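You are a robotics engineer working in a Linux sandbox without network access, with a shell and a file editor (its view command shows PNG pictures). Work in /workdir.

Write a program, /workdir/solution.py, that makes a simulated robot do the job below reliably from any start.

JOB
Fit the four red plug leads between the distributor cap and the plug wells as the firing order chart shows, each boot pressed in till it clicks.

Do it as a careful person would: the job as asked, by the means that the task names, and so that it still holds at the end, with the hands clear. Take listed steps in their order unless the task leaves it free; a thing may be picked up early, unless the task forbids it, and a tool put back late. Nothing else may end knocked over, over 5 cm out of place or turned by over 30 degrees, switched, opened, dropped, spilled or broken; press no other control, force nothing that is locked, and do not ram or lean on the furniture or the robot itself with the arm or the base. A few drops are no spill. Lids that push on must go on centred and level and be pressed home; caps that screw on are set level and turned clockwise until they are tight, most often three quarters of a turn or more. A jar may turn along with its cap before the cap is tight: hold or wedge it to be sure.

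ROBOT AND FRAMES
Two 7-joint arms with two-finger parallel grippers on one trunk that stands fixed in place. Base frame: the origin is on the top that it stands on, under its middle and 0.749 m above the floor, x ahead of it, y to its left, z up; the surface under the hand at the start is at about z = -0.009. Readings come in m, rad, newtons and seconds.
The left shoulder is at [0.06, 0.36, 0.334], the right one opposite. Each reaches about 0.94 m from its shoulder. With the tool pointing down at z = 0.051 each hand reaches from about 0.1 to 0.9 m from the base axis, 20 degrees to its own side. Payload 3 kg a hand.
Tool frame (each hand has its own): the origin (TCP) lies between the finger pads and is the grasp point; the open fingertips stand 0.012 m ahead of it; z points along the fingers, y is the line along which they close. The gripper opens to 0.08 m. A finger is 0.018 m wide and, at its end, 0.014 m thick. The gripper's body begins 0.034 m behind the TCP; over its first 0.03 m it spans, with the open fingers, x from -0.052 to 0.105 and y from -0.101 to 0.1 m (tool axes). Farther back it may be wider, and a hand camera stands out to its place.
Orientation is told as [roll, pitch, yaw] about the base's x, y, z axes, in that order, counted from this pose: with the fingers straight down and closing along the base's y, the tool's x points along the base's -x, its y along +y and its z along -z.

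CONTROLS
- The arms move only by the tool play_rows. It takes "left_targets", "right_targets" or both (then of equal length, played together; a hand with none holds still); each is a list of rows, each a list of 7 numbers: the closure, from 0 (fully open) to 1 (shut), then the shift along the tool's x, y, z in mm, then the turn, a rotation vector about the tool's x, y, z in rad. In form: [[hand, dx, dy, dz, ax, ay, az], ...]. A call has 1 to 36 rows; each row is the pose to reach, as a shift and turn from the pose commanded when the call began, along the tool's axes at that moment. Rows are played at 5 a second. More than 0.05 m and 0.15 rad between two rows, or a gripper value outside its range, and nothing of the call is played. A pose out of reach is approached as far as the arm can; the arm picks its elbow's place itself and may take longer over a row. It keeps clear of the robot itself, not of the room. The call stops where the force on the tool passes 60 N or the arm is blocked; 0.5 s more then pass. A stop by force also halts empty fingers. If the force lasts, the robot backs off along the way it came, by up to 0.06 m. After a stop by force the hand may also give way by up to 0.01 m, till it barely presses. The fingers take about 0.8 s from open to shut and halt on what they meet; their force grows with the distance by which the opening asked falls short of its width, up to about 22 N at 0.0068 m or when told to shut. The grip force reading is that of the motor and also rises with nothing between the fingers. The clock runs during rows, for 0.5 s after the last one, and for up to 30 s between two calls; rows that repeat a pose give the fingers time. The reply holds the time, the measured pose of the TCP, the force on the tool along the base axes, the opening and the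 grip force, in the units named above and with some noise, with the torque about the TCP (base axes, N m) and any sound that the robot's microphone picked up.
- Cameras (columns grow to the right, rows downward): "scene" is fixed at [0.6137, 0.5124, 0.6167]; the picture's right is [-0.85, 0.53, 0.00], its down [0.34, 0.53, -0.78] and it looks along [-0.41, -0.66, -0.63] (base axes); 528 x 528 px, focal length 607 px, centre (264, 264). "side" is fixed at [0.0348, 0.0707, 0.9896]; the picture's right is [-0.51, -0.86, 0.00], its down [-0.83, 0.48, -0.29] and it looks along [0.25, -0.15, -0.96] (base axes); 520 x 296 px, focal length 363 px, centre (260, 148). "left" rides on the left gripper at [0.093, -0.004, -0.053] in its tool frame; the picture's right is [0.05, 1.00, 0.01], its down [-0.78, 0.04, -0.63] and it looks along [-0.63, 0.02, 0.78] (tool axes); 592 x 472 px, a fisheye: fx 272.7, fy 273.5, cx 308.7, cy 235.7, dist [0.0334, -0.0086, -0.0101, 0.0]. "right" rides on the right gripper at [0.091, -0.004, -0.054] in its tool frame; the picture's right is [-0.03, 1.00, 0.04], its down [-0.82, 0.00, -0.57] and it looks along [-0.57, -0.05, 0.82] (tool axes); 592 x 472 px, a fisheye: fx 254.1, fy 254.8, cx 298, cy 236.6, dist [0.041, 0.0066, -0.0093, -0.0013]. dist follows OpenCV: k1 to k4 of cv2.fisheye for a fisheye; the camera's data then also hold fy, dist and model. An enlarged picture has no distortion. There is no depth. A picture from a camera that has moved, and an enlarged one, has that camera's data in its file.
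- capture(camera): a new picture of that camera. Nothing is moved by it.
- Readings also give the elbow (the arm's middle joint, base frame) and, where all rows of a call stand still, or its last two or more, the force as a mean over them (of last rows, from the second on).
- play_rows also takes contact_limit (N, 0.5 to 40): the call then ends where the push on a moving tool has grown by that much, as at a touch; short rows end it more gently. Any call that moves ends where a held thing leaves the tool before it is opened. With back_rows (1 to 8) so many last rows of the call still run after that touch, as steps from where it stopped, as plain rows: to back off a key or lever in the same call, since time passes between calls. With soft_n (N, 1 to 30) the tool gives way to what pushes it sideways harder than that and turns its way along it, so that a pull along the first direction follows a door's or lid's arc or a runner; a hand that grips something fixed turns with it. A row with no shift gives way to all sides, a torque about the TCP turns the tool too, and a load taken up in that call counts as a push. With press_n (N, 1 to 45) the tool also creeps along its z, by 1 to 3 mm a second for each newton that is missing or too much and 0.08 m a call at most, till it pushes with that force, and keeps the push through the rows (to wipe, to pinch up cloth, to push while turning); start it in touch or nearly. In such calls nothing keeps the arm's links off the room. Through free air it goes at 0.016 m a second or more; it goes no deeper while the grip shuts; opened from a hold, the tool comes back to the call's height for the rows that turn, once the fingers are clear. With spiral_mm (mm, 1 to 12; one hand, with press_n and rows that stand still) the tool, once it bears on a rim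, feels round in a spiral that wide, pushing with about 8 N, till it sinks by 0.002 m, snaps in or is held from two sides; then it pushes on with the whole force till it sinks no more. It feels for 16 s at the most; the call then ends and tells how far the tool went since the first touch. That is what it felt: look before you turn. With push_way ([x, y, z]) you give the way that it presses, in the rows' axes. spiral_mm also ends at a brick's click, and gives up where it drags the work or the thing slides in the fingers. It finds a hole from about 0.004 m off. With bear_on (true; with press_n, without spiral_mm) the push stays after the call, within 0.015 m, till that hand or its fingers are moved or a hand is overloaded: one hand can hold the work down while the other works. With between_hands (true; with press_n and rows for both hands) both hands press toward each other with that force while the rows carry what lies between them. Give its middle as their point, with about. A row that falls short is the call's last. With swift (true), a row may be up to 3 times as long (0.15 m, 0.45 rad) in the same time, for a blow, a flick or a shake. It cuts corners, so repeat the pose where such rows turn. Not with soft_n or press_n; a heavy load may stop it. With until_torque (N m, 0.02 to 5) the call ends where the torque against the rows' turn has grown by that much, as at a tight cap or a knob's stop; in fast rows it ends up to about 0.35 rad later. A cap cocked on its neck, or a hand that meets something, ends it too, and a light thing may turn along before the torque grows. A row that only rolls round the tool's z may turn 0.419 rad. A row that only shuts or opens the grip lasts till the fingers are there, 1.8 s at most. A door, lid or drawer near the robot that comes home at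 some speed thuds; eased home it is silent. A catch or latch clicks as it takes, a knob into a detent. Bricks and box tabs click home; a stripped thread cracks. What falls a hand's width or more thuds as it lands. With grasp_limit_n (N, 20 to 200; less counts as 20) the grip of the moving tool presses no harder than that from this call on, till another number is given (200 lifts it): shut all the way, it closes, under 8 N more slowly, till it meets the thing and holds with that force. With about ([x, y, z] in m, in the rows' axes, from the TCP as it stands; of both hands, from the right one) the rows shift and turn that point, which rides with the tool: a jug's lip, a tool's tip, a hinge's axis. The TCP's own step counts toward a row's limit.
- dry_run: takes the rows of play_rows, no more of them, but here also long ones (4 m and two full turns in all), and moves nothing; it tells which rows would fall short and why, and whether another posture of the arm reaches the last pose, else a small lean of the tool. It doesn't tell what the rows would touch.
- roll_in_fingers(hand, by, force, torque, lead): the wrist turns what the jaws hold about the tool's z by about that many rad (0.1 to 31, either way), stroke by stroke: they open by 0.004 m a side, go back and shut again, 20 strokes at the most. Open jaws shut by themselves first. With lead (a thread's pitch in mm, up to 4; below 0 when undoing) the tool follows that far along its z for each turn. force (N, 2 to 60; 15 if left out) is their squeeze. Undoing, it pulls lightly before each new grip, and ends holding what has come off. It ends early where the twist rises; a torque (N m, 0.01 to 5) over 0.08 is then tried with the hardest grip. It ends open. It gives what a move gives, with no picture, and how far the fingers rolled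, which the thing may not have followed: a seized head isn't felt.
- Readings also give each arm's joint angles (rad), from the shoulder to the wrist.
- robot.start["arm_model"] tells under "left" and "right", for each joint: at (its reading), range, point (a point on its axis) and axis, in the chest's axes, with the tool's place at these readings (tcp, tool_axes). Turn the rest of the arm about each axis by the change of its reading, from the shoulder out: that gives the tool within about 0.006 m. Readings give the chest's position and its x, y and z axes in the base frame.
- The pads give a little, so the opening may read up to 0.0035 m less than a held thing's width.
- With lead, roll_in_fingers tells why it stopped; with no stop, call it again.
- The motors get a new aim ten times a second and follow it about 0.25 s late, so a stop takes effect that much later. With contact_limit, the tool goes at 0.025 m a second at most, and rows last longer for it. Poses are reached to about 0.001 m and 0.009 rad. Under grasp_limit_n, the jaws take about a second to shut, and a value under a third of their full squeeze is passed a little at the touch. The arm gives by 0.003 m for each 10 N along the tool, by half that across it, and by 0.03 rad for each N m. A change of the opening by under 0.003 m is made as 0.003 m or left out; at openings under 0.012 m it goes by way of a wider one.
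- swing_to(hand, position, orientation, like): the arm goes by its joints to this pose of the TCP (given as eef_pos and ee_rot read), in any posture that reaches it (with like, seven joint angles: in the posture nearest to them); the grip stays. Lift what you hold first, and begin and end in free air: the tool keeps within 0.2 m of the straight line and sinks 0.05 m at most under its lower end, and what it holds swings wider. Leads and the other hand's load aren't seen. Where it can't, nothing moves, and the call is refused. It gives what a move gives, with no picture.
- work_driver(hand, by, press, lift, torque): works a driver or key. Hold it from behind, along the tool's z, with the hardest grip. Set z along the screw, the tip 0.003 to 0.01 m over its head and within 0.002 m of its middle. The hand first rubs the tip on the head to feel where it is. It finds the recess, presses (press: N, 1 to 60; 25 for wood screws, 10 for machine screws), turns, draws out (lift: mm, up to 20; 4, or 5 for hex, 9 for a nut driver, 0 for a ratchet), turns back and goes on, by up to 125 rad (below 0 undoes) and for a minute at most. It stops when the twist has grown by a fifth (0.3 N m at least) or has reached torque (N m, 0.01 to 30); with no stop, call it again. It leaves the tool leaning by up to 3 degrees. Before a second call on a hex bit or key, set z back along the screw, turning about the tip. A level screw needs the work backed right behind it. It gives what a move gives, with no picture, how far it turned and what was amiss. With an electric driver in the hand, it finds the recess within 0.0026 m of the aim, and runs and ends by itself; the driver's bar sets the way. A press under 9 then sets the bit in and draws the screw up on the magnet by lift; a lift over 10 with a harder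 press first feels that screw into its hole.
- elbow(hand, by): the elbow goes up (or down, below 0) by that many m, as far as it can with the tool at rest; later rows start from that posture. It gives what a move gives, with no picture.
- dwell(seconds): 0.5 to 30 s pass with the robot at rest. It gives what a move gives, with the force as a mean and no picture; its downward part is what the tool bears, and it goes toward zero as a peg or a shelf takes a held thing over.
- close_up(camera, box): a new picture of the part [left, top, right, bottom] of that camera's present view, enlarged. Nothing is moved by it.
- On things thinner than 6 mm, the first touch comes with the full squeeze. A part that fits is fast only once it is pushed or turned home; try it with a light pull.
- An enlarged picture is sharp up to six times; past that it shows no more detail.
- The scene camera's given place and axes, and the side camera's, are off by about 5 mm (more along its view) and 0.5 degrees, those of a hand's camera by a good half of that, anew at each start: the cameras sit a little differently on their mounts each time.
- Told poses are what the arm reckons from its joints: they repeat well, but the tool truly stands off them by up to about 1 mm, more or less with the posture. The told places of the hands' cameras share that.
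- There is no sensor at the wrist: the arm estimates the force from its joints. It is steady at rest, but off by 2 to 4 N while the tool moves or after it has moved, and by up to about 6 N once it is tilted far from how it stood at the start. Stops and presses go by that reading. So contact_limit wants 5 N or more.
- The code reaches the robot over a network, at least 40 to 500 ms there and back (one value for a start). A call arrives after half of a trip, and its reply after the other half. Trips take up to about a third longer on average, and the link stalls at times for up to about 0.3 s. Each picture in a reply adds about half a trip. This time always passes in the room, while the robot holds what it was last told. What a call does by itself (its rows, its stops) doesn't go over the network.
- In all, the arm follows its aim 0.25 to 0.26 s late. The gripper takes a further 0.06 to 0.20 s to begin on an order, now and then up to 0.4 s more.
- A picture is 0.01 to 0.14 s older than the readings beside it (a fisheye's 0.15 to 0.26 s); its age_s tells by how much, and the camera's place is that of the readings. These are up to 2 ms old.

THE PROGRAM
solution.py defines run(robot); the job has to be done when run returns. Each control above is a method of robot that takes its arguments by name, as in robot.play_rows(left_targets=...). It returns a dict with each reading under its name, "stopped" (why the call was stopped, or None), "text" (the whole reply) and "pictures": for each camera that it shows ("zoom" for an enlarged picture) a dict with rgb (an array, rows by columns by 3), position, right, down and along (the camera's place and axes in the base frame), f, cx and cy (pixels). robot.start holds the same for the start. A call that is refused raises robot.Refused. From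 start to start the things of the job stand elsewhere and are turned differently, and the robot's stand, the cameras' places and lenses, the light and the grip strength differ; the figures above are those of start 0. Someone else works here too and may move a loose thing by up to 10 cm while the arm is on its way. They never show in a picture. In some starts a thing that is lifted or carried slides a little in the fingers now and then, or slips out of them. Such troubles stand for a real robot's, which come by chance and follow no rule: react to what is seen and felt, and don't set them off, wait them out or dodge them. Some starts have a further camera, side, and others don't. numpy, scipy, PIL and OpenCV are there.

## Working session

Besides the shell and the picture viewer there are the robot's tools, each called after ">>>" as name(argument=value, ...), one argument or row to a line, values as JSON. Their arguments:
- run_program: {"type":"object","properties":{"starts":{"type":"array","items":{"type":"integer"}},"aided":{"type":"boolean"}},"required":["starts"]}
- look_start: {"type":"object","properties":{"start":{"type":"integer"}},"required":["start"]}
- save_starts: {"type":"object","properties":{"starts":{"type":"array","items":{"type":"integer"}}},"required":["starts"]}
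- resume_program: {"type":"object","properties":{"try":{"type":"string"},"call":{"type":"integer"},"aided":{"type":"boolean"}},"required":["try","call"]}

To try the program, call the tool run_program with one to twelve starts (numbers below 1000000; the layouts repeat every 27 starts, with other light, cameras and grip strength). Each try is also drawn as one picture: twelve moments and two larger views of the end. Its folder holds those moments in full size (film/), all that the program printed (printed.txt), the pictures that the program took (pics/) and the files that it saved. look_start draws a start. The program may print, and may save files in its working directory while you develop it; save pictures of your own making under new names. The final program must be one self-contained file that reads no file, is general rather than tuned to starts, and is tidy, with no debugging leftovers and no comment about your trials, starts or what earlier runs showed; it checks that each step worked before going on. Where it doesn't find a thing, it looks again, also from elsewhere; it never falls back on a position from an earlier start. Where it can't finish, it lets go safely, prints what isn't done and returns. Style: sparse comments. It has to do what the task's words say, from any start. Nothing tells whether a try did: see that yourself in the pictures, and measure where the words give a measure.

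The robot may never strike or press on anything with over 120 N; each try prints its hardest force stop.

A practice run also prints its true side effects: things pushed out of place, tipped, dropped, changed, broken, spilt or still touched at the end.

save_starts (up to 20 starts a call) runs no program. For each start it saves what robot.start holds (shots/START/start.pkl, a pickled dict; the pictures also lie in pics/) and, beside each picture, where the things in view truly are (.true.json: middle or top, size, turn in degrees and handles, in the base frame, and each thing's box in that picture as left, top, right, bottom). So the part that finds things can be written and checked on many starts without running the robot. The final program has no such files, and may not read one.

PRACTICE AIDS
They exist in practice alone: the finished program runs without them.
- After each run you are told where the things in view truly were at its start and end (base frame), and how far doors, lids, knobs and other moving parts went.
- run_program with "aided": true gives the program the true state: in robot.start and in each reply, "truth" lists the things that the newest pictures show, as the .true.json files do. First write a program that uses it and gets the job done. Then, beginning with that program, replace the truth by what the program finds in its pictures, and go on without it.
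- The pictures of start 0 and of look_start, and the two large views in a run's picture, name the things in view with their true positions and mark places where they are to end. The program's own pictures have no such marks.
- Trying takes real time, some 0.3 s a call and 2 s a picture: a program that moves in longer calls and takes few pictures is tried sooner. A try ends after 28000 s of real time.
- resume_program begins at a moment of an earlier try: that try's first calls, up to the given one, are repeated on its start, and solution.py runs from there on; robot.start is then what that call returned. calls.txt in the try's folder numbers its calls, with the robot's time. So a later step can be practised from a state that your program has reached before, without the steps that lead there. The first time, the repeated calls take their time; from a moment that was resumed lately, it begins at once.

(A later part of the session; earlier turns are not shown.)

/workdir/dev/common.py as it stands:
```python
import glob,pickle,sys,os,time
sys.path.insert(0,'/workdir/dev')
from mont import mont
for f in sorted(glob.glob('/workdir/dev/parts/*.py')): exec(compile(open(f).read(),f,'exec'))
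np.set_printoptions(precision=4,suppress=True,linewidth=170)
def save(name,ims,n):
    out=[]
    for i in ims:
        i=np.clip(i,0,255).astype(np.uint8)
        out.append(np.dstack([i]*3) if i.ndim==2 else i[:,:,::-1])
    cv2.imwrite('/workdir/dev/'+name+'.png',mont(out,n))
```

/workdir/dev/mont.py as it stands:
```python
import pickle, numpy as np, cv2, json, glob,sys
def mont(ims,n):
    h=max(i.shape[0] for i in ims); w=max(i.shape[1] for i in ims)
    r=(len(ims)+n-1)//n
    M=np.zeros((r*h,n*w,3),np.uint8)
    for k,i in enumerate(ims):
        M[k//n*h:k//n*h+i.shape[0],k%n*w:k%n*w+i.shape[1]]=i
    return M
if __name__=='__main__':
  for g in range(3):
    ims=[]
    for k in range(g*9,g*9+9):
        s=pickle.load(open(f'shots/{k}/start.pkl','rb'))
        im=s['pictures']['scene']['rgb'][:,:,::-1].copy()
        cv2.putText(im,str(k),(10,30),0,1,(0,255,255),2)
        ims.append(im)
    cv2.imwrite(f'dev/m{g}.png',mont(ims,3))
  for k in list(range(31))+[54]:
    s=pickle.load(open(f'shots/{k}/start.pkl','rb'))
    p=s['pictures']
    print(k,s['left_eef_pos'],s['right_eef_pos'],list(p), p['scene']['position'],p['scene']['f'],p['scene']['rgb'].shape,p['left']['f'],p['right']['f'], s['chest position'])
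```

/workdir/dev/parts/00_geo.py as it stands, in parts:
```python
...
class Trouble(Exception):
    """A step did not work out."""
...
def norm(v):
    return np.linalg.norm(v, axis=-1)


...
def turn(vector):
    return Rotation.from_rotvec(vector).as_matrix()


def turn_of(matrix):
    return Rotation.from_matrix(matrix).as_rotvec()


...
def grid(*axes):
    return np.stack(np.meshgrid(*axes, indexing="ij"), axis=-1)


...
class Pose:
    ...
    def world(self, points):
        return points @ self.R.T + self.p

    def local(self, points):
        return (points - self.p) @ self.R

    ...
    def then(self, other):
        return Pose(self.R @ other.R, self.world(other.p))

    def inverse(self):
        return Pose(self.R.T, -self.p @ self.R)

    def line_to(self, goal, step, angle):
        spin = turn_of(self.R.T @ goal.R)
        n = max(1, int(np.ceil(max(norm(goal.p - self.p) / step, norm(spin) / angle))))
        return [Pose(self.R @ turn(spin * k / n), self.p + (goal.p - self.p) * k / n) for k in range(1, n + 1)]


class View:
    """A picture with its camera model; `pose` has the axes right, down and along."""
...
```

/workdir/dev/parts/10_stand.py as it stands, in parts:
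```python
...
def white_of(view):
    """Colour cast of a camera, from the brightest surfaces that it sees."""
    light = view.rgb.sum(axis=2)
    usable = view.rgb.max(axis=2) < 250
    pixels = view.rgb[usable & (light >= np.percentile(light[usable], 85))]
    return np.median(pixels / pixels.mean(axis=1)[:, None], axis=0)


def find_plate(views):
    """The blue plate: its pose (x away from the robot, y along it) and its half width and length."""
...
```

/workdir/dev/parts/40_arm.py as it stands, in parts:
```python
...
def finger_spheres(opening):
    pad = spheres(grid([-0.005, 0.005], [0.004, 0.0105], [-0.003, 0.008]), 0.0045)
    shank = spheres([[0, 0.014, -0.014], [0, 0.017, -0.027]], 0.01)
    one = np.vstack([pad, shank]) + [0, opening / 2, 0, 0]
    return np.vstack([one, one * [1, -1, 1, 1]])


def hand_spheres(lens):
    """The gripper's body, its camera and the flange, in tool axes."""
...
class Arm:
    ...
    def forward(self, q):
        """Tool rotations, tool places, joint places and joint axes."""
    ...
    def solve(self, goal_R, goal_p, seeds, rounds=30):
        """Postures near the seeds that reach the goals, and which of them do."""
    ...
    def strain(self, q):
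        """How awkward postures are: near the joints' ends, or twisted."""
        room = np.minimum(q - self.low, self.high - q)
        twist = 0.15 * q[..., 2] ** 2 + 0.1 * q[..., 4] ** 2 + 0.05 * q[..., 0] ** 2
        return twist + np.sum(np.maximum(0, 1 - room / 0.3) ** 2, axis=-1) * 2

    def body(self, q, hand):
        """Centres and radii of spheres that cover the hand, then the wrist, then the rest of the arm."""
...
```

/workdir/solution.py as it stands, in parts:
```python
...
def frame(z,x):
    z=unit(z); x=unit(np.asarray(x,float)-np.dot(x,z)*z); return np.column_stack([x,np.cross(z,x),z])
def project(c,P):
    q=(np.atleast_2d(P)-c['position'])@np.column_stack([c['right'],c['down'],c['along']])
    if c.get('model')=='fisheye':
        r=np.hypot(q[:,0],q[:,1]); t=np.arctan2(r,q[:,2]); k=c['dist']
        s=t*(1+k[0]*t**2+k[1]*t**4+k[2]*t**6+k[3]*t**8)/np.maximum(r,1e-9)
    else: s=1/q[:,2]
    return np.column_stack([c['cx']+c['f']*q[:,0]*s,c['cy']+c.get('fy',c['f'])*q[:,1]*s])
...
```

```bash
cd /workdir && cat >> dev/parts/10_stand.py <<'E'


# Proportions of the stand, for a plate of this half length; the boots scale with it.
PLATE_HALF = 0.19
WELL_PITCH = 0.048
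WELLS = np.array([[0, -0.002 - WELL_PITCH * k, 0.065] for k in range(4)])
TOWERS = np.array([[x * 0.021, 0.105 + y * 0.021, 0.082] for x, y in ((-1, 1), (1, 1), (1, -1), (-1, -1))])


@dataclass
class Stand:
    """`holes` holds the wells, from the cap outward, then the towers, clockwise from above."""
    pose: Pose
    scale: float
    holes: np.ndarray

    @property
    def table(self):
        return self.pose.p[2]

    @property
    def back(self):
        return self.pose.R[:, 0]
E
cat > dev/parts/45_room.py <<'E'


# ---------------------------------------------------------------- obstacles

def box_distance(points, low, high):
    d = np.maximum(np.array(low) - points, points - np.array(high))
    return norm(np.maximum(d, 0)) + np.minimum(d.max(axis=-1), 0)


def post_distance(points, centre, radius, top):
    d = np.stack([norm(points[..., :2] - centre) - radius, points[..., 2] - top], axis=-1)
    return norm(np.maximum(d, 0)) + np.minimum(d.max(axis=-1), 0)


def robot_distance(points, shoulders):
    """Distance to the trunk and to the arms' columns."""
    d = [box_distance(points, [-0.125, -0.04, -1], [0.083, 0.04, 0.116]),
         post_distance(points, [0, 0], 0.058, 0.07), post_distance(points, [0, 0], 0.035, 2)]
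    for shoulder in shoulders:
        x, y, z = shoulder
        d += [post_distance(points, [x, y], 0.075, z), norm(points - shoulder) - 0.125,
              box_distance(points, [x - 0.16, y - 0.097, -1], [x + 0.078, y + 0.097, 0.06])]
    return np.min(d, axis=0)


def stand_distance(points, stand):
    """Distance to the engine stand, to the chart behind it and to the bench beyond its far end."""
    s = stand.scale
    p = stand.pose.local(points)
    cap = TOWERS[:, :2].mean(axis=0) * s
    d = [box_distance(p, s * np.array([-0.058, -0.19, -1]), s * np.array([0.058, 0.19, 0.006])),
         box_distance(p, s * np.array([-0.034, -0.176, -1]), s * np.array([0.034, 0.028, 0.066])),
         box_distance(p, s * np.array([-0.017, 0.1, -1]), s * np.array([0.017, 0.178, 0.046])),
         post_distance(p, cap, 0.049 * s, 0.048 * s), post_distance(p, cap, 0.044 * s, 0.064 * s),
         np.maximum(0.93 * (0.075 * s - p[..., 0]) + 0.36 * p[..., 2], p[..., 2] - 0.3),
         np.maximum(p[..., 1] + 0.19 * s + 0.16, p[..., 2] - 0.16)]
    d += [post_distance(p, tower[:2] * s, 0.009 * s, 0.083 * s) for tower in TOWERS]
    return np.min(d, axis=0)
E
cat > dev/parts/50_rig.py <<'E'


# ---------------------------------------------------------------- moving and looking

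class Rig:
    """The robot, with what is known of the room around it."""

    def __init__(self, robot):
        self.robot, self.reading = robot, robot.start
        chest = Pose(np.array(robot.start["chest axes"], float).T, np.array(robot.start["chest position"]))
        self.arms = {h: Arm(robot.start["arm_model"][h], chest) for h in HANDS}
        self.closure = {h: 0.0 for h in HANDS}
        self.white = {h: np.ones(3, np.float32) for h in HANDS}
        self.trim = {h: Pose(np.eye(3), np.zeros(3)) for h in HANDS}
        self.lens = {h: View(robot.capture(camera=h)["pictures"][h], h) for h in HANDS}
        self.told_mount = {h: self.pose(h).inverse().then(self.lens[h].pose) for h in HANDS}
        self.shell = {h: hand_spheres(self.told_mount[h].p) for h in HANDS}
        self.random = np.random.default_rng(0)
        self.stand = None
        self.clutter = np.zeros((0, 4))
        self.sounds = ""

    def pose(self, hand):
        R = Rotation.from_euler("xyz", self.reading[hand + "_ee_rot"]).as_matrix() @ TOOL_DOWN
        return Pose(R, np.array(self.reading[hand + "_eef_pos"], float))

    def joints(self, hand):
        return np.array(self.reading[hand + "_joint angles"], float)

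    def width(self, hand):
        return self.reading[hand + "_width"]

    def mount(self, hand):
        return self.told_mount[hand].then(self.trim[hand])

    def take(self, reply):
        self.reading = reply
        self.sounds += "".join(line for line in reply["text"].splitlines() if line.startswith("heard"))
        if "out of reach" in reply["text"]:
            raise Trouble("a pose was out of reach")
        return reply["stopped"]

    def rows(self, hand, poses):
        now = self.pose(hand)
        return [[self.closure[hand], *(1000 * now.local(p.p)).tolist(), *turn_of(now.R.T @ p.R).tolist()]
                for p in poses]

    def play(self, hand, poses, **options):
        for k in range(0, len(poses), 36):
            stopped = self.take(self.robot.play_rows(**{hand + "_targets": self.rows(hand, poses[k:k + 36])}, **options))
            if stopped:
                return stopped
        return None

    def slide(self, hand, goal, step=0.025, **options):
        return self.play(hand, self.pose(hand).line_to(goal, step, 0.1) + [goal], **options)

    def grip(self, hand, opening):
        self.closure[hand] = float(np.clip(1 - opening / 0.08, 0, 1))
        self.play(hand, [self.pose(hand)] * 2)
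        return self.width(hand)

    def view(self, hand, data):
        view = View(data, hand)
        view.rgb /= self.white[hand]
        view.tool = view.pose.then(self.told_mount[hand].inverse())
        view.pose = view.pose.then(self.trim[hand])
        return view

    def look(self, hand):
        return self.view(hand, self.robot.capture(camera=hand)["pictures"][hand])

    def zoom(self, hand, points):
        """An enlarged picture that takes in these points."""
        lens = self.lens[hand]
        lens.pose = self.pose(hand).then(self.mount(hand))
        size = np.array(lens.rgb.shape[1::-1])
        pixels = np.clip(lens.project(points).reshape(-1, 2), 0, size)
        low, high = pixels.min(axis=0), pixels.max(axis=0)
        half = np.maximum((high - low) / 2, 45)
        middle = np.clip((low + high) / 2, half, size - half)
        box = np.round([*(middle - half), *(middle + half)]).astype(int).tolist()
        return self.view(hand, self.robot.close_up(camera=hand, box=box)["pictures"]["zoom"])

    def fixed_gap(self, centres, radii):
        shoulders = [arm.points[0] for arm in self.arms.values()]
        return np.minimum(robot_distance(centres, shoulders), stand_distance(centres, self.stand)) - radii

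    def arm_gap(self, hand, q, floor=0.03):
        """Least room between the arm, fingers aside, and anything rigid."""
        other = HANDS[hand == "left"]
        centres, radii = self.arms[hand].body(q, self.shell[hand])
        theirs, their_radii = self.arms[other].body(self.joints(other), self.shell[other])
        n = len(self.shell[hand])
        gap = self.fixed_gap(centres, radii)
        gap = np.minimum(gap, centres[..., 2] - radii - self.stand.table - np.where(radii > 0.025, 0.03, floor))
        gap = np.minimum(gap, sphere_gap(centres, np.column_stack([theirs[0], their_radii])) - radii - 0.025)
        gap[:, n:] -= 0.005
        return gap.min(axis=1)

    def free_gap(self, hand, q):
        """Like arm_gap, but also for the fingers and against the leads."""
        fingers = finger_spheres(self.width(hand))
        centres, radii = self.arms[hand].body(q, np.vstack([fingers, self.shell[hand]]))
        tips, tip_radii = centres[:, :len(fingers)], fingers[:, 3]
        own = np.minimum(self.fixed_gap(tips, tip_radii), tips[..., 2] - self.stand.table - 0.035)
        return np.min([self.arm_gap(hand, q), own.min(axis=1),
                       (sphere_gap(centres, self.clutter) - radii).min(axis=1)], axis=0)

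    def postures(self, hand, goal, count=60):
        """Postures that reach a pose without touching anything rigid, the easiest first."""
        arm = self.arms[hand]
        now = self.joints(hand)
        seeds = np.vstack([now, now + self.random.normal(0, 0.5, (count // 3, 7)),
                           self.random.uniform(arm.low, arm.high, (count, 7)) * [0.6, 1, 0.6, 1, 0.9, 1, 1]])
        q, reached = arm.solve(goal.R, goal.p, seeds)
        q = q[reached]
        if len(q):
            q = q[self.arm_gap(hand, q, floor=0) > 0]
        return q[np.argsort(arm.strain(q) + 0.15 * norm(q - now))]

    def route(self, hand, goals):
        """Joint postures that lead through free air to one of the goals."""
        arm, start = self.arms[hand], self.joints(hand)

        def clear(a, b):
            gap = self.free_gap(hand, np.linspace(a, b, int(np.abs(b - a).max() / 0.04) + 3))
            return gap.min() >= min(0.012, gap[0] - 0.001, gap[-1] - 0.001)

        for goal in goals[:4]:
            if clear(start, goal):
                return [goal]
        for spread in (0.3, 0.5, 0.8):
            for goal in goals[:6]:
                share = self.random.uniform(0, 1, (60, 1))
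                nodes = start + share * (goal - start) + self.random.normal(0, spread, (60, 7))
                nodes = np.clip(nodes, arm.low + 0.15, arm.high - 0.15)
                nodes = nodes[self.free_gap(hand, nodes) > 0.025]
                nodes = nodes[np.argsort(norm(nodes - start) + norm(nodes - goal))][:12]
                first = [k for k, node in enumerate(nodes) if clear(start, node)]
                last = [k for k, node in enumerate(nodes) if clear(node, goal)]
                for i, j in sorted(itertools.product(first, last), key=lambda ij: (ij[0] != ij[1], sum(ij)))[:12]:
                    if i == j or clear(nodes[i], nodes[j]):
                        return [nodes[i], nodes[j], goal][i == j:]
        raise Trouble("no free way for the %s arm" % hand)

    def swing(self, hand, q, depth=2):
        arm, start = self.arms[hand], self.joints(hand)
        track = arm.forward(np.linspace(start, q, 12))[1]
        bulge = norm(track - np.linspace(track[0], track[-1], 12)).max()
        if depth == 0 or (bulge < 0.15 and track[:, 2].min() > min(track[0, 2], track[-1, 2]) - 0.04):
            goal = arm.pose(q)
            angles = Rotation.from_matrix(goal.R @ TOOL_DOWN).as_euler("xyz")
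            try:
                reply = self.robot.swing_to(hand=hand, position=goal.p.tolist(), orientation=angles.tolist(),
                                            like=q.tolist())
            except self.robot.Refused as refusal:
                if depth == 0:
                    raise Trouble("a move was refused: %s" % refusal)
            else:
                if self.take(reply):
                    raise Trouble("a move was stopped: %s" % reply["stopped"])
                return
        self.swing(hand, (start + q) / 2, depth - 1)
        self.swing(hand, q, depth - 1)

    def travel(self, hand, goals):
        if not len(goals):
            raise Trouble("the %s arm does not reach" % hand)
        for q in self.route(hand, goals):
            self.swing(hand, q)

    def aimed(self, hand, eye, target, right, dip=0.15):
        """The tool pose that puts the camera at `eye`, with the target just clear of the fingers."""
        camera = Pose(frame(target - eye, right) @ turn([-dip, 0, 0]), eye)
        return camera.then(self.mount(hand).inverse())


def sphere_gap(points, balls):
    if not len(balls):
        return np.ones(points.shape[:-1])
    distance, index = cKDTree(balls[:, :3]).query(points, k=[1, 2, 3, 4][:len(balls)])
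    return (distance - balls[index, 3]).min(axis=-1)
E
cat > dev/dbg.py <<'E'


# ================= DEV ONLY
import pickle as _pk, time as _time, traceback as _tb, zlib as _zl
np.set_printoptions(precision=4, suppress=True, linewidth=200)
_LOG = []
def dbg(*a):
    _LOG.append(" ".join(str(x) for x in a))
class _Rec:
    def __init__(s, r):
        s._r = r; s.start = r.start; s.Refused = r.Refused; s.calls = []
    def __getattr__(s, name):
        def f(**kw):
            try: out = getattr(s._r, name)(**kw)
            except s._r.Refused as e:
                s.calls.append((name, kw, str(e))); dbg("#%d" % len(s.calls), name, "REFUSED", e); raise
            s.calls.append((name, kw, out))
            h = kw.get("hand") or ("left" if "left_targets" in kw else "right")
            if "time_s" in out and name in ("play_rows", "swing_to"):
                ex = [x for x in out["text"].split("\n") if not x.startswith(("left_", "right_", "chest", "time_s", "left joints", "right joints"))]
                e = ""
                if "like" in kw: e = "dq %.2f" % np.abs(np.array(kw["like"]) - out[h + "_joint angles"]).max()
                dbg("#%d" % len(s.calls), name, h, out["time_s"], out[h + "_eef_pos"], "F", out[h + "_ft_force"], "w", out[h + "_width"], "q", np.round(out[h + "_joint angles"], 2), e, *ex)
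            else: dbg("#%d" % len(s.calls), name, kw.get("camera", ""), kw.get("box", ""))
            return out
        return f
_run = run
def run(robot):
    r = _Rec(robot); t = _time.process_time()
    try: _run(r)
    except Exception:
        dbg(_tb.format_exc()); print("CRASH", _tb.format_exc()[-300:])
    dbg("cpu", _time.process_time() - t)
    open("dbg.txt", "w").write("\n".join(_LOG) + "\n")
    for i in range(0, len(r.calls), 40):
        open("rec%02d.bin" % (i // 40), "wb").write(_zl.compress(_pk.dumps((r.start if i == 0 else None, r.calls[i:i + 40])), 1))
E
cat >> dev/common.py <<'E'
import zlib
def dbg(*a): print(*a)
def load(d):
    calls=[];start=None
    for f in sorted(glob.glob(d+'/rec*.bin')):
        s,c=pickle.loads(zlib.decompress(open(f,'rb').read())); start=start or s; calls+=c
    return start,calls
E
cat > dev/e4.py <<'E'

def run(robot):
    rig=Rig(robot)
    def both(T):
        L={h:rig.pose(h).line_to(T[h],.04,.13) for h in HANDS}; n=max(map(len,L.values()))+1
        rig.take(robot.play_rows(**{h+'_targets':rig.rows(h,L[h]+[T[h]]*(n-len(L[h]))) for h in HANDS}))
    both({h:Pose(rig.pose(h).R,np.r_[rig.pose(h).p[:2],.38]) for h in HANDS})
    V=[]
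    for x,z,t in((.42,.36,.75),(.3,.36,.3)):
        both({h:Pose(turn([0,t,0])@TOOL_DOWN,np.array([x,y,z])) for h,y in(('left',.21),('right',-.21))})
        V+=[rig.look(h) for h in HANDS]
    for v in V[:2]: rig.white[v.camera]=white_of(v)
    for v in V: v.rgb/=rig.white[v.camera]
    P,half=find_plate(V); s=half[1]/PLATE_HALF; P.p[2]=-.007
    S=rig.stand=Stand(P,s,P.world(np.vstack([WELLS,TOWERS])*s))
    mid=S.holes[[3,4,5,3]].mean(0)
    def park(h): rig.travel(h,rig.postures(h,Pose(TOOL_DOWN,np.array([.33,.58*(1 if h=='left' else -1),.42]))))
    park('right')
    for h in HANDS:
        for off,yaw in (((0,0,.3),0),((-.16,0,.24),0),((-.04,.12,.29),1.2),((-.04,-.12,.29),-1.2)):
            g=rig.aimed(h,mid+P.R@off,mid,P.R@turn(UP*-yaw)[:,1],.2)
            try: rig.travel(h,rig.postures(h,g))
            except Trouble as e: dbg(e); continue
            rig.zoom(h,S.holes[:,None]+grid([-.025,.025],[-.025,.025],[0]).reshape(-1,3))
            if off[0]<-.1: rig.look(h)
        for off in ((-.08,.14,.4),(-.3,.14,.34),(-.3,-.14,.34),(-.08,-.14,.4)) if h=='right' else ():
            c=P.world(np.array([-.14,off[1]*.8,0.03]))
            g=rig.aimed(h,P.world(np.array(off)),c,P.R[:,1],.2)
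            try: rig.travel(h,rig.postures(h,g))
            except Trouble as e: dbg(e); continue
            rig.look(h); rig.zoom(h,c+grid([-.2,.2],[-.25,.25],[0]).reshape(-1,3)@P.R.T)
        park(h)
E
cat dev/parts/*.py dev/e4.py dev/dbg.py > solution.py
```

```text
(no output)
```

>>> run_program(
  starts=[0,16],
  aided=true,
)

```text
start 0: the program ran to its end; ended at 64 s after 40 calls; force stops 0; side effects: none; picture: runs/008_start0/film.png
truly, at the start (base frame, m): plug lead middle [0.203, -0.009, -0.004]; short lead boot middle [0.225, 0.207, -0.001], turned -6.0 degrees; long lead boot middle [0.178, -0.238, 0.001], turned -6.0 degrees; plug lead middle [0.219, -0.115, -0.004]; short lead boot middle [0.254, 0.1, -0.001], turned -9.0 degrees; long lead boot middle [0.182, -0.342, 0.001], turned -9.0 degrees; plug lead middle [0.276, -0.168, -0.002]; short lead boot middle [0.295, 0.047, -0.001], turned 5.0 degrees; long lead boot middle [0.285, -0.395, 0.001], turned 11.0 degrees; plug lead middle [0.309, -0.009, -0.001]; short lead boot middle [0.4, 0.185, -0.001], turned -33.0 degrees; long lead boot middle [0.26, -0.232, 0.01], turned 0.0 degrees; firing order chart middle [0.591, -0.137, 0.121], turned -103.0 degrees; shimmed tappet middle [0.42, -0.525, 0.004], turned -53.0 degrees; shimmed tappet middle [0.306, -0.536, 0.004], turned -110.0 degrees; shimmed tappet middle [0.244, -0.484, 0.004], turned -127.0 degrees
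truly, at the end (base frame, m): plug lead middle [0.203, -0.009, -0.004]; short lead boot middle [0.225, 0.207, -0.001], turned -6.0 degrees; long lead boot middle [0.178, -0.238, 0.001], turned -6.0 degrees; plug lead middle [0.219, -0.115, -0.004]; short lead boot middle [0.254, 0.1, -0.001], turned -9.0 degrees; long lead boot middle [0.182, -0.342, 0.001], turned -9.0 degrees; plug lead middle [0.276, -0.168, -0.002]; short lead boot middle [0.295, 0.047, -0.001], turned 5.0 degrees; long lead boot middle [0.285, -0.395, 0.001], turned 11.0 degrees; plug lead middle [0.309, -0.009, -0.001]; short lead boot middle [0.4, 0.185, -0.001], turned -33.0 degrees; long lead boot middle [0.26, -0.232, 0.01], turned 0.0 degrees; camshaft middle [0.295, -0.616, 0.034], turned 171.0 degrees; shimmed tappet middle [0.306, -0.536, 0.004], turned -110.0 degrees; shimmed tappet middle [0.42, -0.525, 0.004], turned -53.0 degrees; shimmed tappet middle [0.244, -0.484, 0.004], turned -127.0 degrees

start 16: the program ran to its end; ended at 48 s after 40 calls; force stops 0; side effects: none; picture: runs/008_start16/film.png
truly, at the start (base frame, m): plug lead middle [0.169, 0.021, -0.001]; short lead boot middle [0.216, 0.236, 0.002], turned -13.0 degrees; long lead boot middle [0.117, -0.208, 0.005], turned -13.0 degrees; plug lead middle [0.237, -0.067, -0.001]; short lead boot middle [0.272, 0.15, 0.002], turned -9.0 degrees; long lead boot middle [0.199, -0.299, 0.005], turned -9.0 degrees; plug lead middle [0.233, 0.081, 0.005]; short lead boot middle [0.374, 0.251, 0.003], turned 145.0 degrees; long lead boot middle [0.071, -0.09, 0.005], turned -47.0 degrees; plug lead middle [0.284, -0.077, 0.001]; short lead boot middle [0.325, 0.14, 0.003], turned -19.0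 degrees; long lead boot middle [0.224, -0.304, 0.006], turned 166.0 degrees; firing order chart middle [0.617, -0.061, 0.133], turned -101.0 degrees; shimmed tappet middle [0.408, -0.447, 0.008], turned -75.0 degrees; camshaft middle [0.31, -0.56, 0.035], turned 171.0 degrees; shimmed tappet middle [0.319, -0.491, 0.008], turned -121.0 degrees
truly, at the end (base frame, m): plug lead middle [0.169, 0.021, -0.001]; short lead boot middle [0.216, 0.236, 0.002], turned -13.0 degrees; long lead boot middle [0.117, -0.208, 0.005], turned -13.0 degrees; plug lead middle [0.237, -0.067, -0.001]; short lead boot middle [0.272, 0.15, 0.002], turned -9.0 degrees; long lead boot middle [0.199, -0.299, 0.005], turned -9.0 degrees; plug lead middle [0.233, 0.081, 0.005]; short lead boot middle [0.374, 0.251, 0.003], turned 145.0 degrees; long lead boot middle [0.071, -0.09, 0.005], turned -47.0 degrees; plug lead middle [0.284, -0.077, 0.001]; short lead boot middle [0.325, 0.14, 0.003], turned -19.0 degrees; long lead boot middle [0.224, -0.304, 0.006], turned 166.0 degrees; camshaft middle [0.31, -0.56, 0.035], turned 171.0 degrees; shimmed tappet middle [0.319, -0.491, 0.008], turned -121.0 degrees; shimmed tappet middle [0.275, -0.442, 0.008], turned -149.0 degrees; shimmed tappet middle [0.408, -0.447, 0.008], turned -75.0 degrees
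```

```bash
cd /workdir; cut -c1-220 runs/008_start0/dbg.txt; ls runs/008_start0
```

```text
#1 capture left 
#2 capture right 
#3 play_rows left 2.8 [0.5357, 0.0223, 0.3796] F [0.4, -0.4, -0.8] w 0.0799 q [ 0.52  0.08  0.1   1.85 -0.01  1.22  0.62] 
#4 play_rows left 5.1 [0.4201, 0.2103, 0.3605] F [-0.8, -1.3, -0.5] w 0.0799 q [ 0.33 -0.03 -0.05  2.03  0.2   1.87  0.27] 
#5 capture left 
#6 capture right 
#7 play_rows left 8.4 [0.2994, 0.209, 0.3606] F [1.1, 0.6, -1.1] w 0.0799 q [ 0.38 -0.69  0.07  2.6   0.18  1.52  0.4 ] 
#8 capture left 
#9 capture right 
#10 swing_to right 12.1 [0.3299, -0.5801, 0.42] F [0.1, -0.4, 0.0] w 0.0799 q [-0.32 -0.7  -0.28  2.46 -0.18  1.37 -0.51] dq 0.01
#11 swing_to left 15.4 [0.4593, -0.1597, 0.2749] F [0.7, 1.3, 0.2] w 0.0799 q [0.68 0.66 0.21 1.25 0.17 1.62 0.64] dq 0.01
#12 close_up left [173, 138, 450, 228]
#13 swing_to left 18.7 [0.3415, -0.1399, 0.2633] F [1.1, 0.0, 1.2] w 0.0799 q [ 0.8   0.13  0.29  2.11 -0.17  0.85  0.98] dq 0.02
#14 close_up left [163, 139, 462, 229]
#15 capture left 
#16 swing_to left 22.9 [0.3996, -0.1147, 0.2962] F [-0.8, 1.0, 0.5] w 0.0799 q [ 0.63  0.18  0.34  1.92 -0.09  1.11 -0.4 ] dq 0.02
#17 close_up left [256, 30, 406, 275]
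#18 swing_to left 27.6 [0.3852, -0.1835, 0.2965] F [0.2, 1.7, -0.4] w 0.0799 q [ 1.76  0.4  -0.86  1.78  0.42  1.12  1.76] dq 0.02
#19 close_up left [229, 35, 379, 289]
#20 swing_to left 31.1 [0.5405, 0.2628, 0.3708] F [0.4, 1.0, 0.2] w 0.0799 q [ 0.82 -0.18 -0.64  2.12  0.05  1.26  0.69] dq 0.02
#21 swing_to left 33.8 [0.3299, 0.58, 0.4203] F [1.1, 0.0, 0.1] w 0.0799 q [-0.1  -0.76 -0.44  2.46 -0.3   1.4  -0.38] dq 0.02
#22 swing_to right 36.9 [0.4654, -0.1529, 0.2808] F [1.4, -2.4, 2.4] w 0.0799 q [ 0.23 -0.03  0.14  2.2   0.26  1.31  0.41] dq 0.04
#23 close_up right [171, 142, 431, 232]
#24 swing_to right 40.5 [0.3432, -0.1325, 0.2704] F [0.3, 0.8, 1.2] w 0.0799 q [ 0.28 -0.63  0.48  2.83  0.25  0.74  0.65] dq 0.01
#25 close_up right [161, 144, 441, 234]
#26 capture right 
#27 swing_to right 44.4 [0.4082, -0.1147, 0.3038] F [-3.0, -0.6, 1.0] w 0.0799 q [ 0.05 -0.4   0.55  2.52  0.24  0.97  1.78] dq 0.01
#28 close_up right [249, 43, 390, 273]
#29 swing_to right 49.4 [0.38, -0.1784, 0.3037] F [1.2, 1.2, 0.1] w 0.0799 q [ 0.42 -0.51  0.07  2.65  0.1   1.04 -0.64] dq 0.00
#30 close_up right [223, 48, 365, 286]
#31 swing_to right 52.9 [0.3961, 0.0049, 0.2987] F [1.4, -2.2, 1.9] w 0.0799 q [0.46 0.11 0.22 2.   0.38 1.45 0.72] dq 0.04
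#32 capture right 
#33 close_up right [154, 78, 449, 315]
#34 swing_to right 56.2 [0.2245, 0.0329, 0.2863] F [-0.2, -0.2, 2.3] w 0.0799 q [ 0.99 -0.31  0.2   2.52 -0.02  0.93  1.37] dq 0.01
#35 capture right 
#36 close_up right [107, 52, 497, 282]
the right arm does not reach
#37 swing_to right 60.2 [0.3522, -0.2592, 0.3008] F [1.5, 0.3, -0.3] w 0.0799 q [ 0.14 -0.39  0.01  2.53  0.28  1.51  0.2 ] dq 0.01
#38 capture right 
#39 close_up right [146, 76, 440, 314]
#40 swing_to right 63.5 [0.3299, -0.5801, 0.4208] F [0.6, 1.1, -1.2] w 0.0799 q [-0.34 -0.7  -0.27  2.47 -0.17  1.36 -0.52] dq 0.01
cpu 0.94083839
calls.txt
dbg.txt
film
film.png
pics
printed.txt
rec00.bin
solution.py
```

```bash
cd /workdir && ls dev dev/parts runs && wc -l dev/parts/* && cat dev/parts/00_geo.py dev/parts/10_stand.py
```

```text
dev:
a1.py
a2.py
a3.py
a4.py
common.py
dbg.py
e1.py
e2.py
e3.py
e4.py
lib0.py
m0.png
m1.png
m2.png
mm.py
mont.py
ov.py
parts
tr.py
v.png
v2.png

dev/parts:
00_geo.py
10_stand.py
40_arm.py
45_room.py
50_rig.py

runs:
003_start0
004_start0
005_start0
006_start0
007_start0
007_start1
007_start10
007_start13
007_start15
007_start16
007_start2
007_start21
007_start22
007_start23
007_start26
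007_start9
008_start0
008_start16
  142 dev/parts/00_geo.py
   52 dev/parts/10_stand.py
   96 dev/parts/40_arm.py
   38 dev/parts/45_room.py
  183 dev/parts/50_rig.py
  511 total
"""Fit four plug leads between the distributor cap and the plug wells, as the chart shows."""
import itertools
from dataclasses import dataclass, field

import cv2
import numpy as np
from scipy import ndimage
from scipy.optimize import least_squares, linear_sum_assignment
from scipy.spatial import cKDTree
from scipy.spatial.transform import Rotation

HANDS = ("left", "right")
UP = np.array([0.0, 0.0, 1.0])
TOOL_DOWN = np.diag([-1.0, 1.0, -1.0])


class Trouble(Exception):
    """A step did not work out."""


# ---------------------------------------------------------------- geometry

def norm(v):
    return np.linalg.norm(v, axis=-1)


def unit(v):
    v = np.asarray(v, float)
    return v / np.maximum(norm(v), 1e-12)[..., None]


def turn(vector):
    return Rotation.from_rotvec(vector).as_matrix()


def turn_of(matrix):
    return Rotation.from_matrix(matrix).as_rotvec()


def across(v, axis):
    return v - np.sum(v * axis, axis=-1)[..., None] * axis


def frame(z, x):
    z = unit(z)
    x = unit(across(np.asarray(x, float), z))
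    return np.stack([x, np.cross(z, x), z], axis=-1)


def grid(*axes):
    return np.stack(np.meshgrid(*axes, indexing="ij"), axis=-1)


@dataclass
class Pose:
    R: np.ndarray
    p: np.ndarray

    def world(self, points):
        return points @ self.R.T + self.p

    def local(self, points):
        return (points - self.p) @ self.R

    def shifted(self, by):
        return Pose(self.R, self.p + by)

    def then(self, other):
        return Pose(self.R @ other.R, self.world(other.p))

    def inverse(self):
        return Pose(self.R.T, -self.p @ self.R)

    def line_to(self, goal, step, angle):
        spin = turn_of(self.R.T @ goal.R)
        n = max(1, int(np.ceil(max(norm(goal.p - self.p) / step, norm(spin) / angle))))
        return [Pose(self.R @ turn(spin * k / n), self.p + (goal.p - self.p) * k / n) for k in range(1, n + 1)]


class View:
    """A picture with its camera model; `pose` has the axes right, down and along."""

    def __init__(self, data, camera, tool=None):
        self.rgb = np.asarray(data["rgb"], np.float32)
        self.camera, self.tool = camera, tool
        self.f = np.array([data["f"], data.get("fy", data["f"])], float)
        self.c = np.array([data["cx"], data["cy"]], float) - 0.5
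        self.dist = np.asarray(data["dist"], float) if data.get("model") == "fisheye" else None
        axes = np.column_stack([data["right"], data["down"], data["along"]])
        self.pose = Pose(turn(turn_of(axes)), np.asarray(data["position"], float))

    def stretch(self, angle):
        return 1 + sum(k * angle ** (2 * i + 2) for i, k in enumerate(self.dist))

    def project(self, points):
        q = self.pose.local(np.asarray(points, float))
        if self.dist is None:
            scale = 1 / np.maximum(q[..., 2], 1e-4)
        else:
            radius = np.maximum(norm(q[..., :2]), 1e-9)
            angle = np.arctan2(radius, q[..., 2])
            scale = angle * self.stretch(np.minimum(angle, 1.3)) / radius
        return self.c + self.f * q[..., :2] * scale[..., None]

    def rays(self, pixels):
        xy = (np.asarray(pixels, float) - self.c) / self.f
        if self.dist is not None:
            angle = radius = np.maximum(norm(xy), 1e-9)
            for _ in range(8):
                angle = radius / self.stretch(np.minimum(angle, 1.3))
            xy = xy * (np.tan(np.minimum(angle, 1.5)) / radius)[..., None]
        return unit(np.concatenate([xy, np.ones_like(xy[..., :1])], axis=-1)) @ self.pose.R.T

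    def on_plane(self, pixels, point, normal=UP):
        rays = self.rays(pixels)
        return self.pose.p + rays * (((point - self.pose.p) @ normal) / (rays @ normal))[..., None]

    def shows(self, pixels, border=2):
        size = np.array(self.rgb.shape[1::-1])
        inside = np.all((pixels > border) & (pixels < size - 1 - border), axis=-1)
        if self.dist is not None:
            inside &= norm((pixels - self.c) / self.f) < 1.05
        return inside

    def colours(self, points):
        return sample(self.rgb, self.project(points))


def sample(image, pixels):
    """Bilinear values at any array of pixels; zero outside the picture."""
    flat = np.clip(pixels.reshape(-1, 2), -9, 9000).astype(np.float32)
    rows = np.pad(flat, ((0, -len(flat) % 1024), (0, 0))).reshape(-1, 1024, 2)
    values = cv2.remap(image, rows, None, cv2.INTER_LINEAR)
    return values.reshape((-1,) + image.shape[2:])[:len(flat)].reshape(pixels.shape[:-1] + image.shape[2:])


def blur(image, sigma):
    return cv2.GaussianBlur(np.asarray(image, np.float32), (0, 0), sigma)


def ramp(value, low, high):
    return np.clip((value - low) / (high - low), 0, 1)


# ---------------------------------------------------------------- the engine stand

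def white_of(view):
    """Colour cast of a camera, from the brightest surfaces that it sees."""
    light = view.rgb.sum(axis=2)
    usable = view.rgb.max(axis=2) < 250
    pixels = view.rgb[usable & (light >= np.percentile(light[usable], 85))]
    return np.median(pixels / pixels.mean(axis=1)[:, None], axis=0)


def find_plate(views):
    """The blue plate: its pose (x away from the robot, y along it) and its half width and length."""
    cell = 0.002
    points = grid(np.arange(0.1, 0.75, cell), np.arange(-0.7, 0.7, cell), [0.0])[:, :, 0]
    votes = 0
    for view in views:
        c = view.colours(points)
        votes = votes + ramp((c[..., 2] - c[..., :2].max(axis=-1)) / (c[..., 2] + 10), 0.1, 0.2)
    blue = ndimage.binary_opening(votes > 1.3, iterations=1)
    labels, count = ndimage.label(ndimage.binary_dilation(blue, iterations=8))
    for k in np.argsort(-ndimage.sum(blue, labels, range(1, count + 1)))[:3] + 1:
        corners = cv2.boxPoints(cv2.minAreaRect(points[blue & (labels == k)][:, :2].astype(np.float32))).astype(float)
        short, long = sorted([corners[1] - corners[0], corners[2] - corners[1]], key=norm)
        if 0.08 < norm(short) < 0.2 and 0.3 < norm(long) < 0.55:
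            back = np.append(short * np.sign(short[0]), 0)
            return Pose(frame(UP, back), np.append(corners.mean(axis=0), 0)), np.array([norm(short), norm(long)]) / 2
    raise Trouble("the engine stand is not in view")


# Proportions of the stand, for a plate of this half length; the boots scale with it.
PLATE_HALF = 0.19
WELL_PITCH = 0.048
WELLS = np.array([[0, -0.002 - WELL_PITCH * k, 0.065] for k in range(4)])
TOWERS = np.array([[x * 0.021, 0.105 + y * 0.021, 0.082] for x, y in ((-1, 1), (1, 1), (1, -1), (-1, -1))])


@dataclass
class Stand:
    """`holes` holds the wells, from the cap outward, then the towers, clockwise from above."""
    pose: Pose
    scale: float
    holes: np.ndarray

    @property
    def table(self):
        return self.pose.p[2]

    @property
    def back(self):
        return self.pose.R[:, 0]
```

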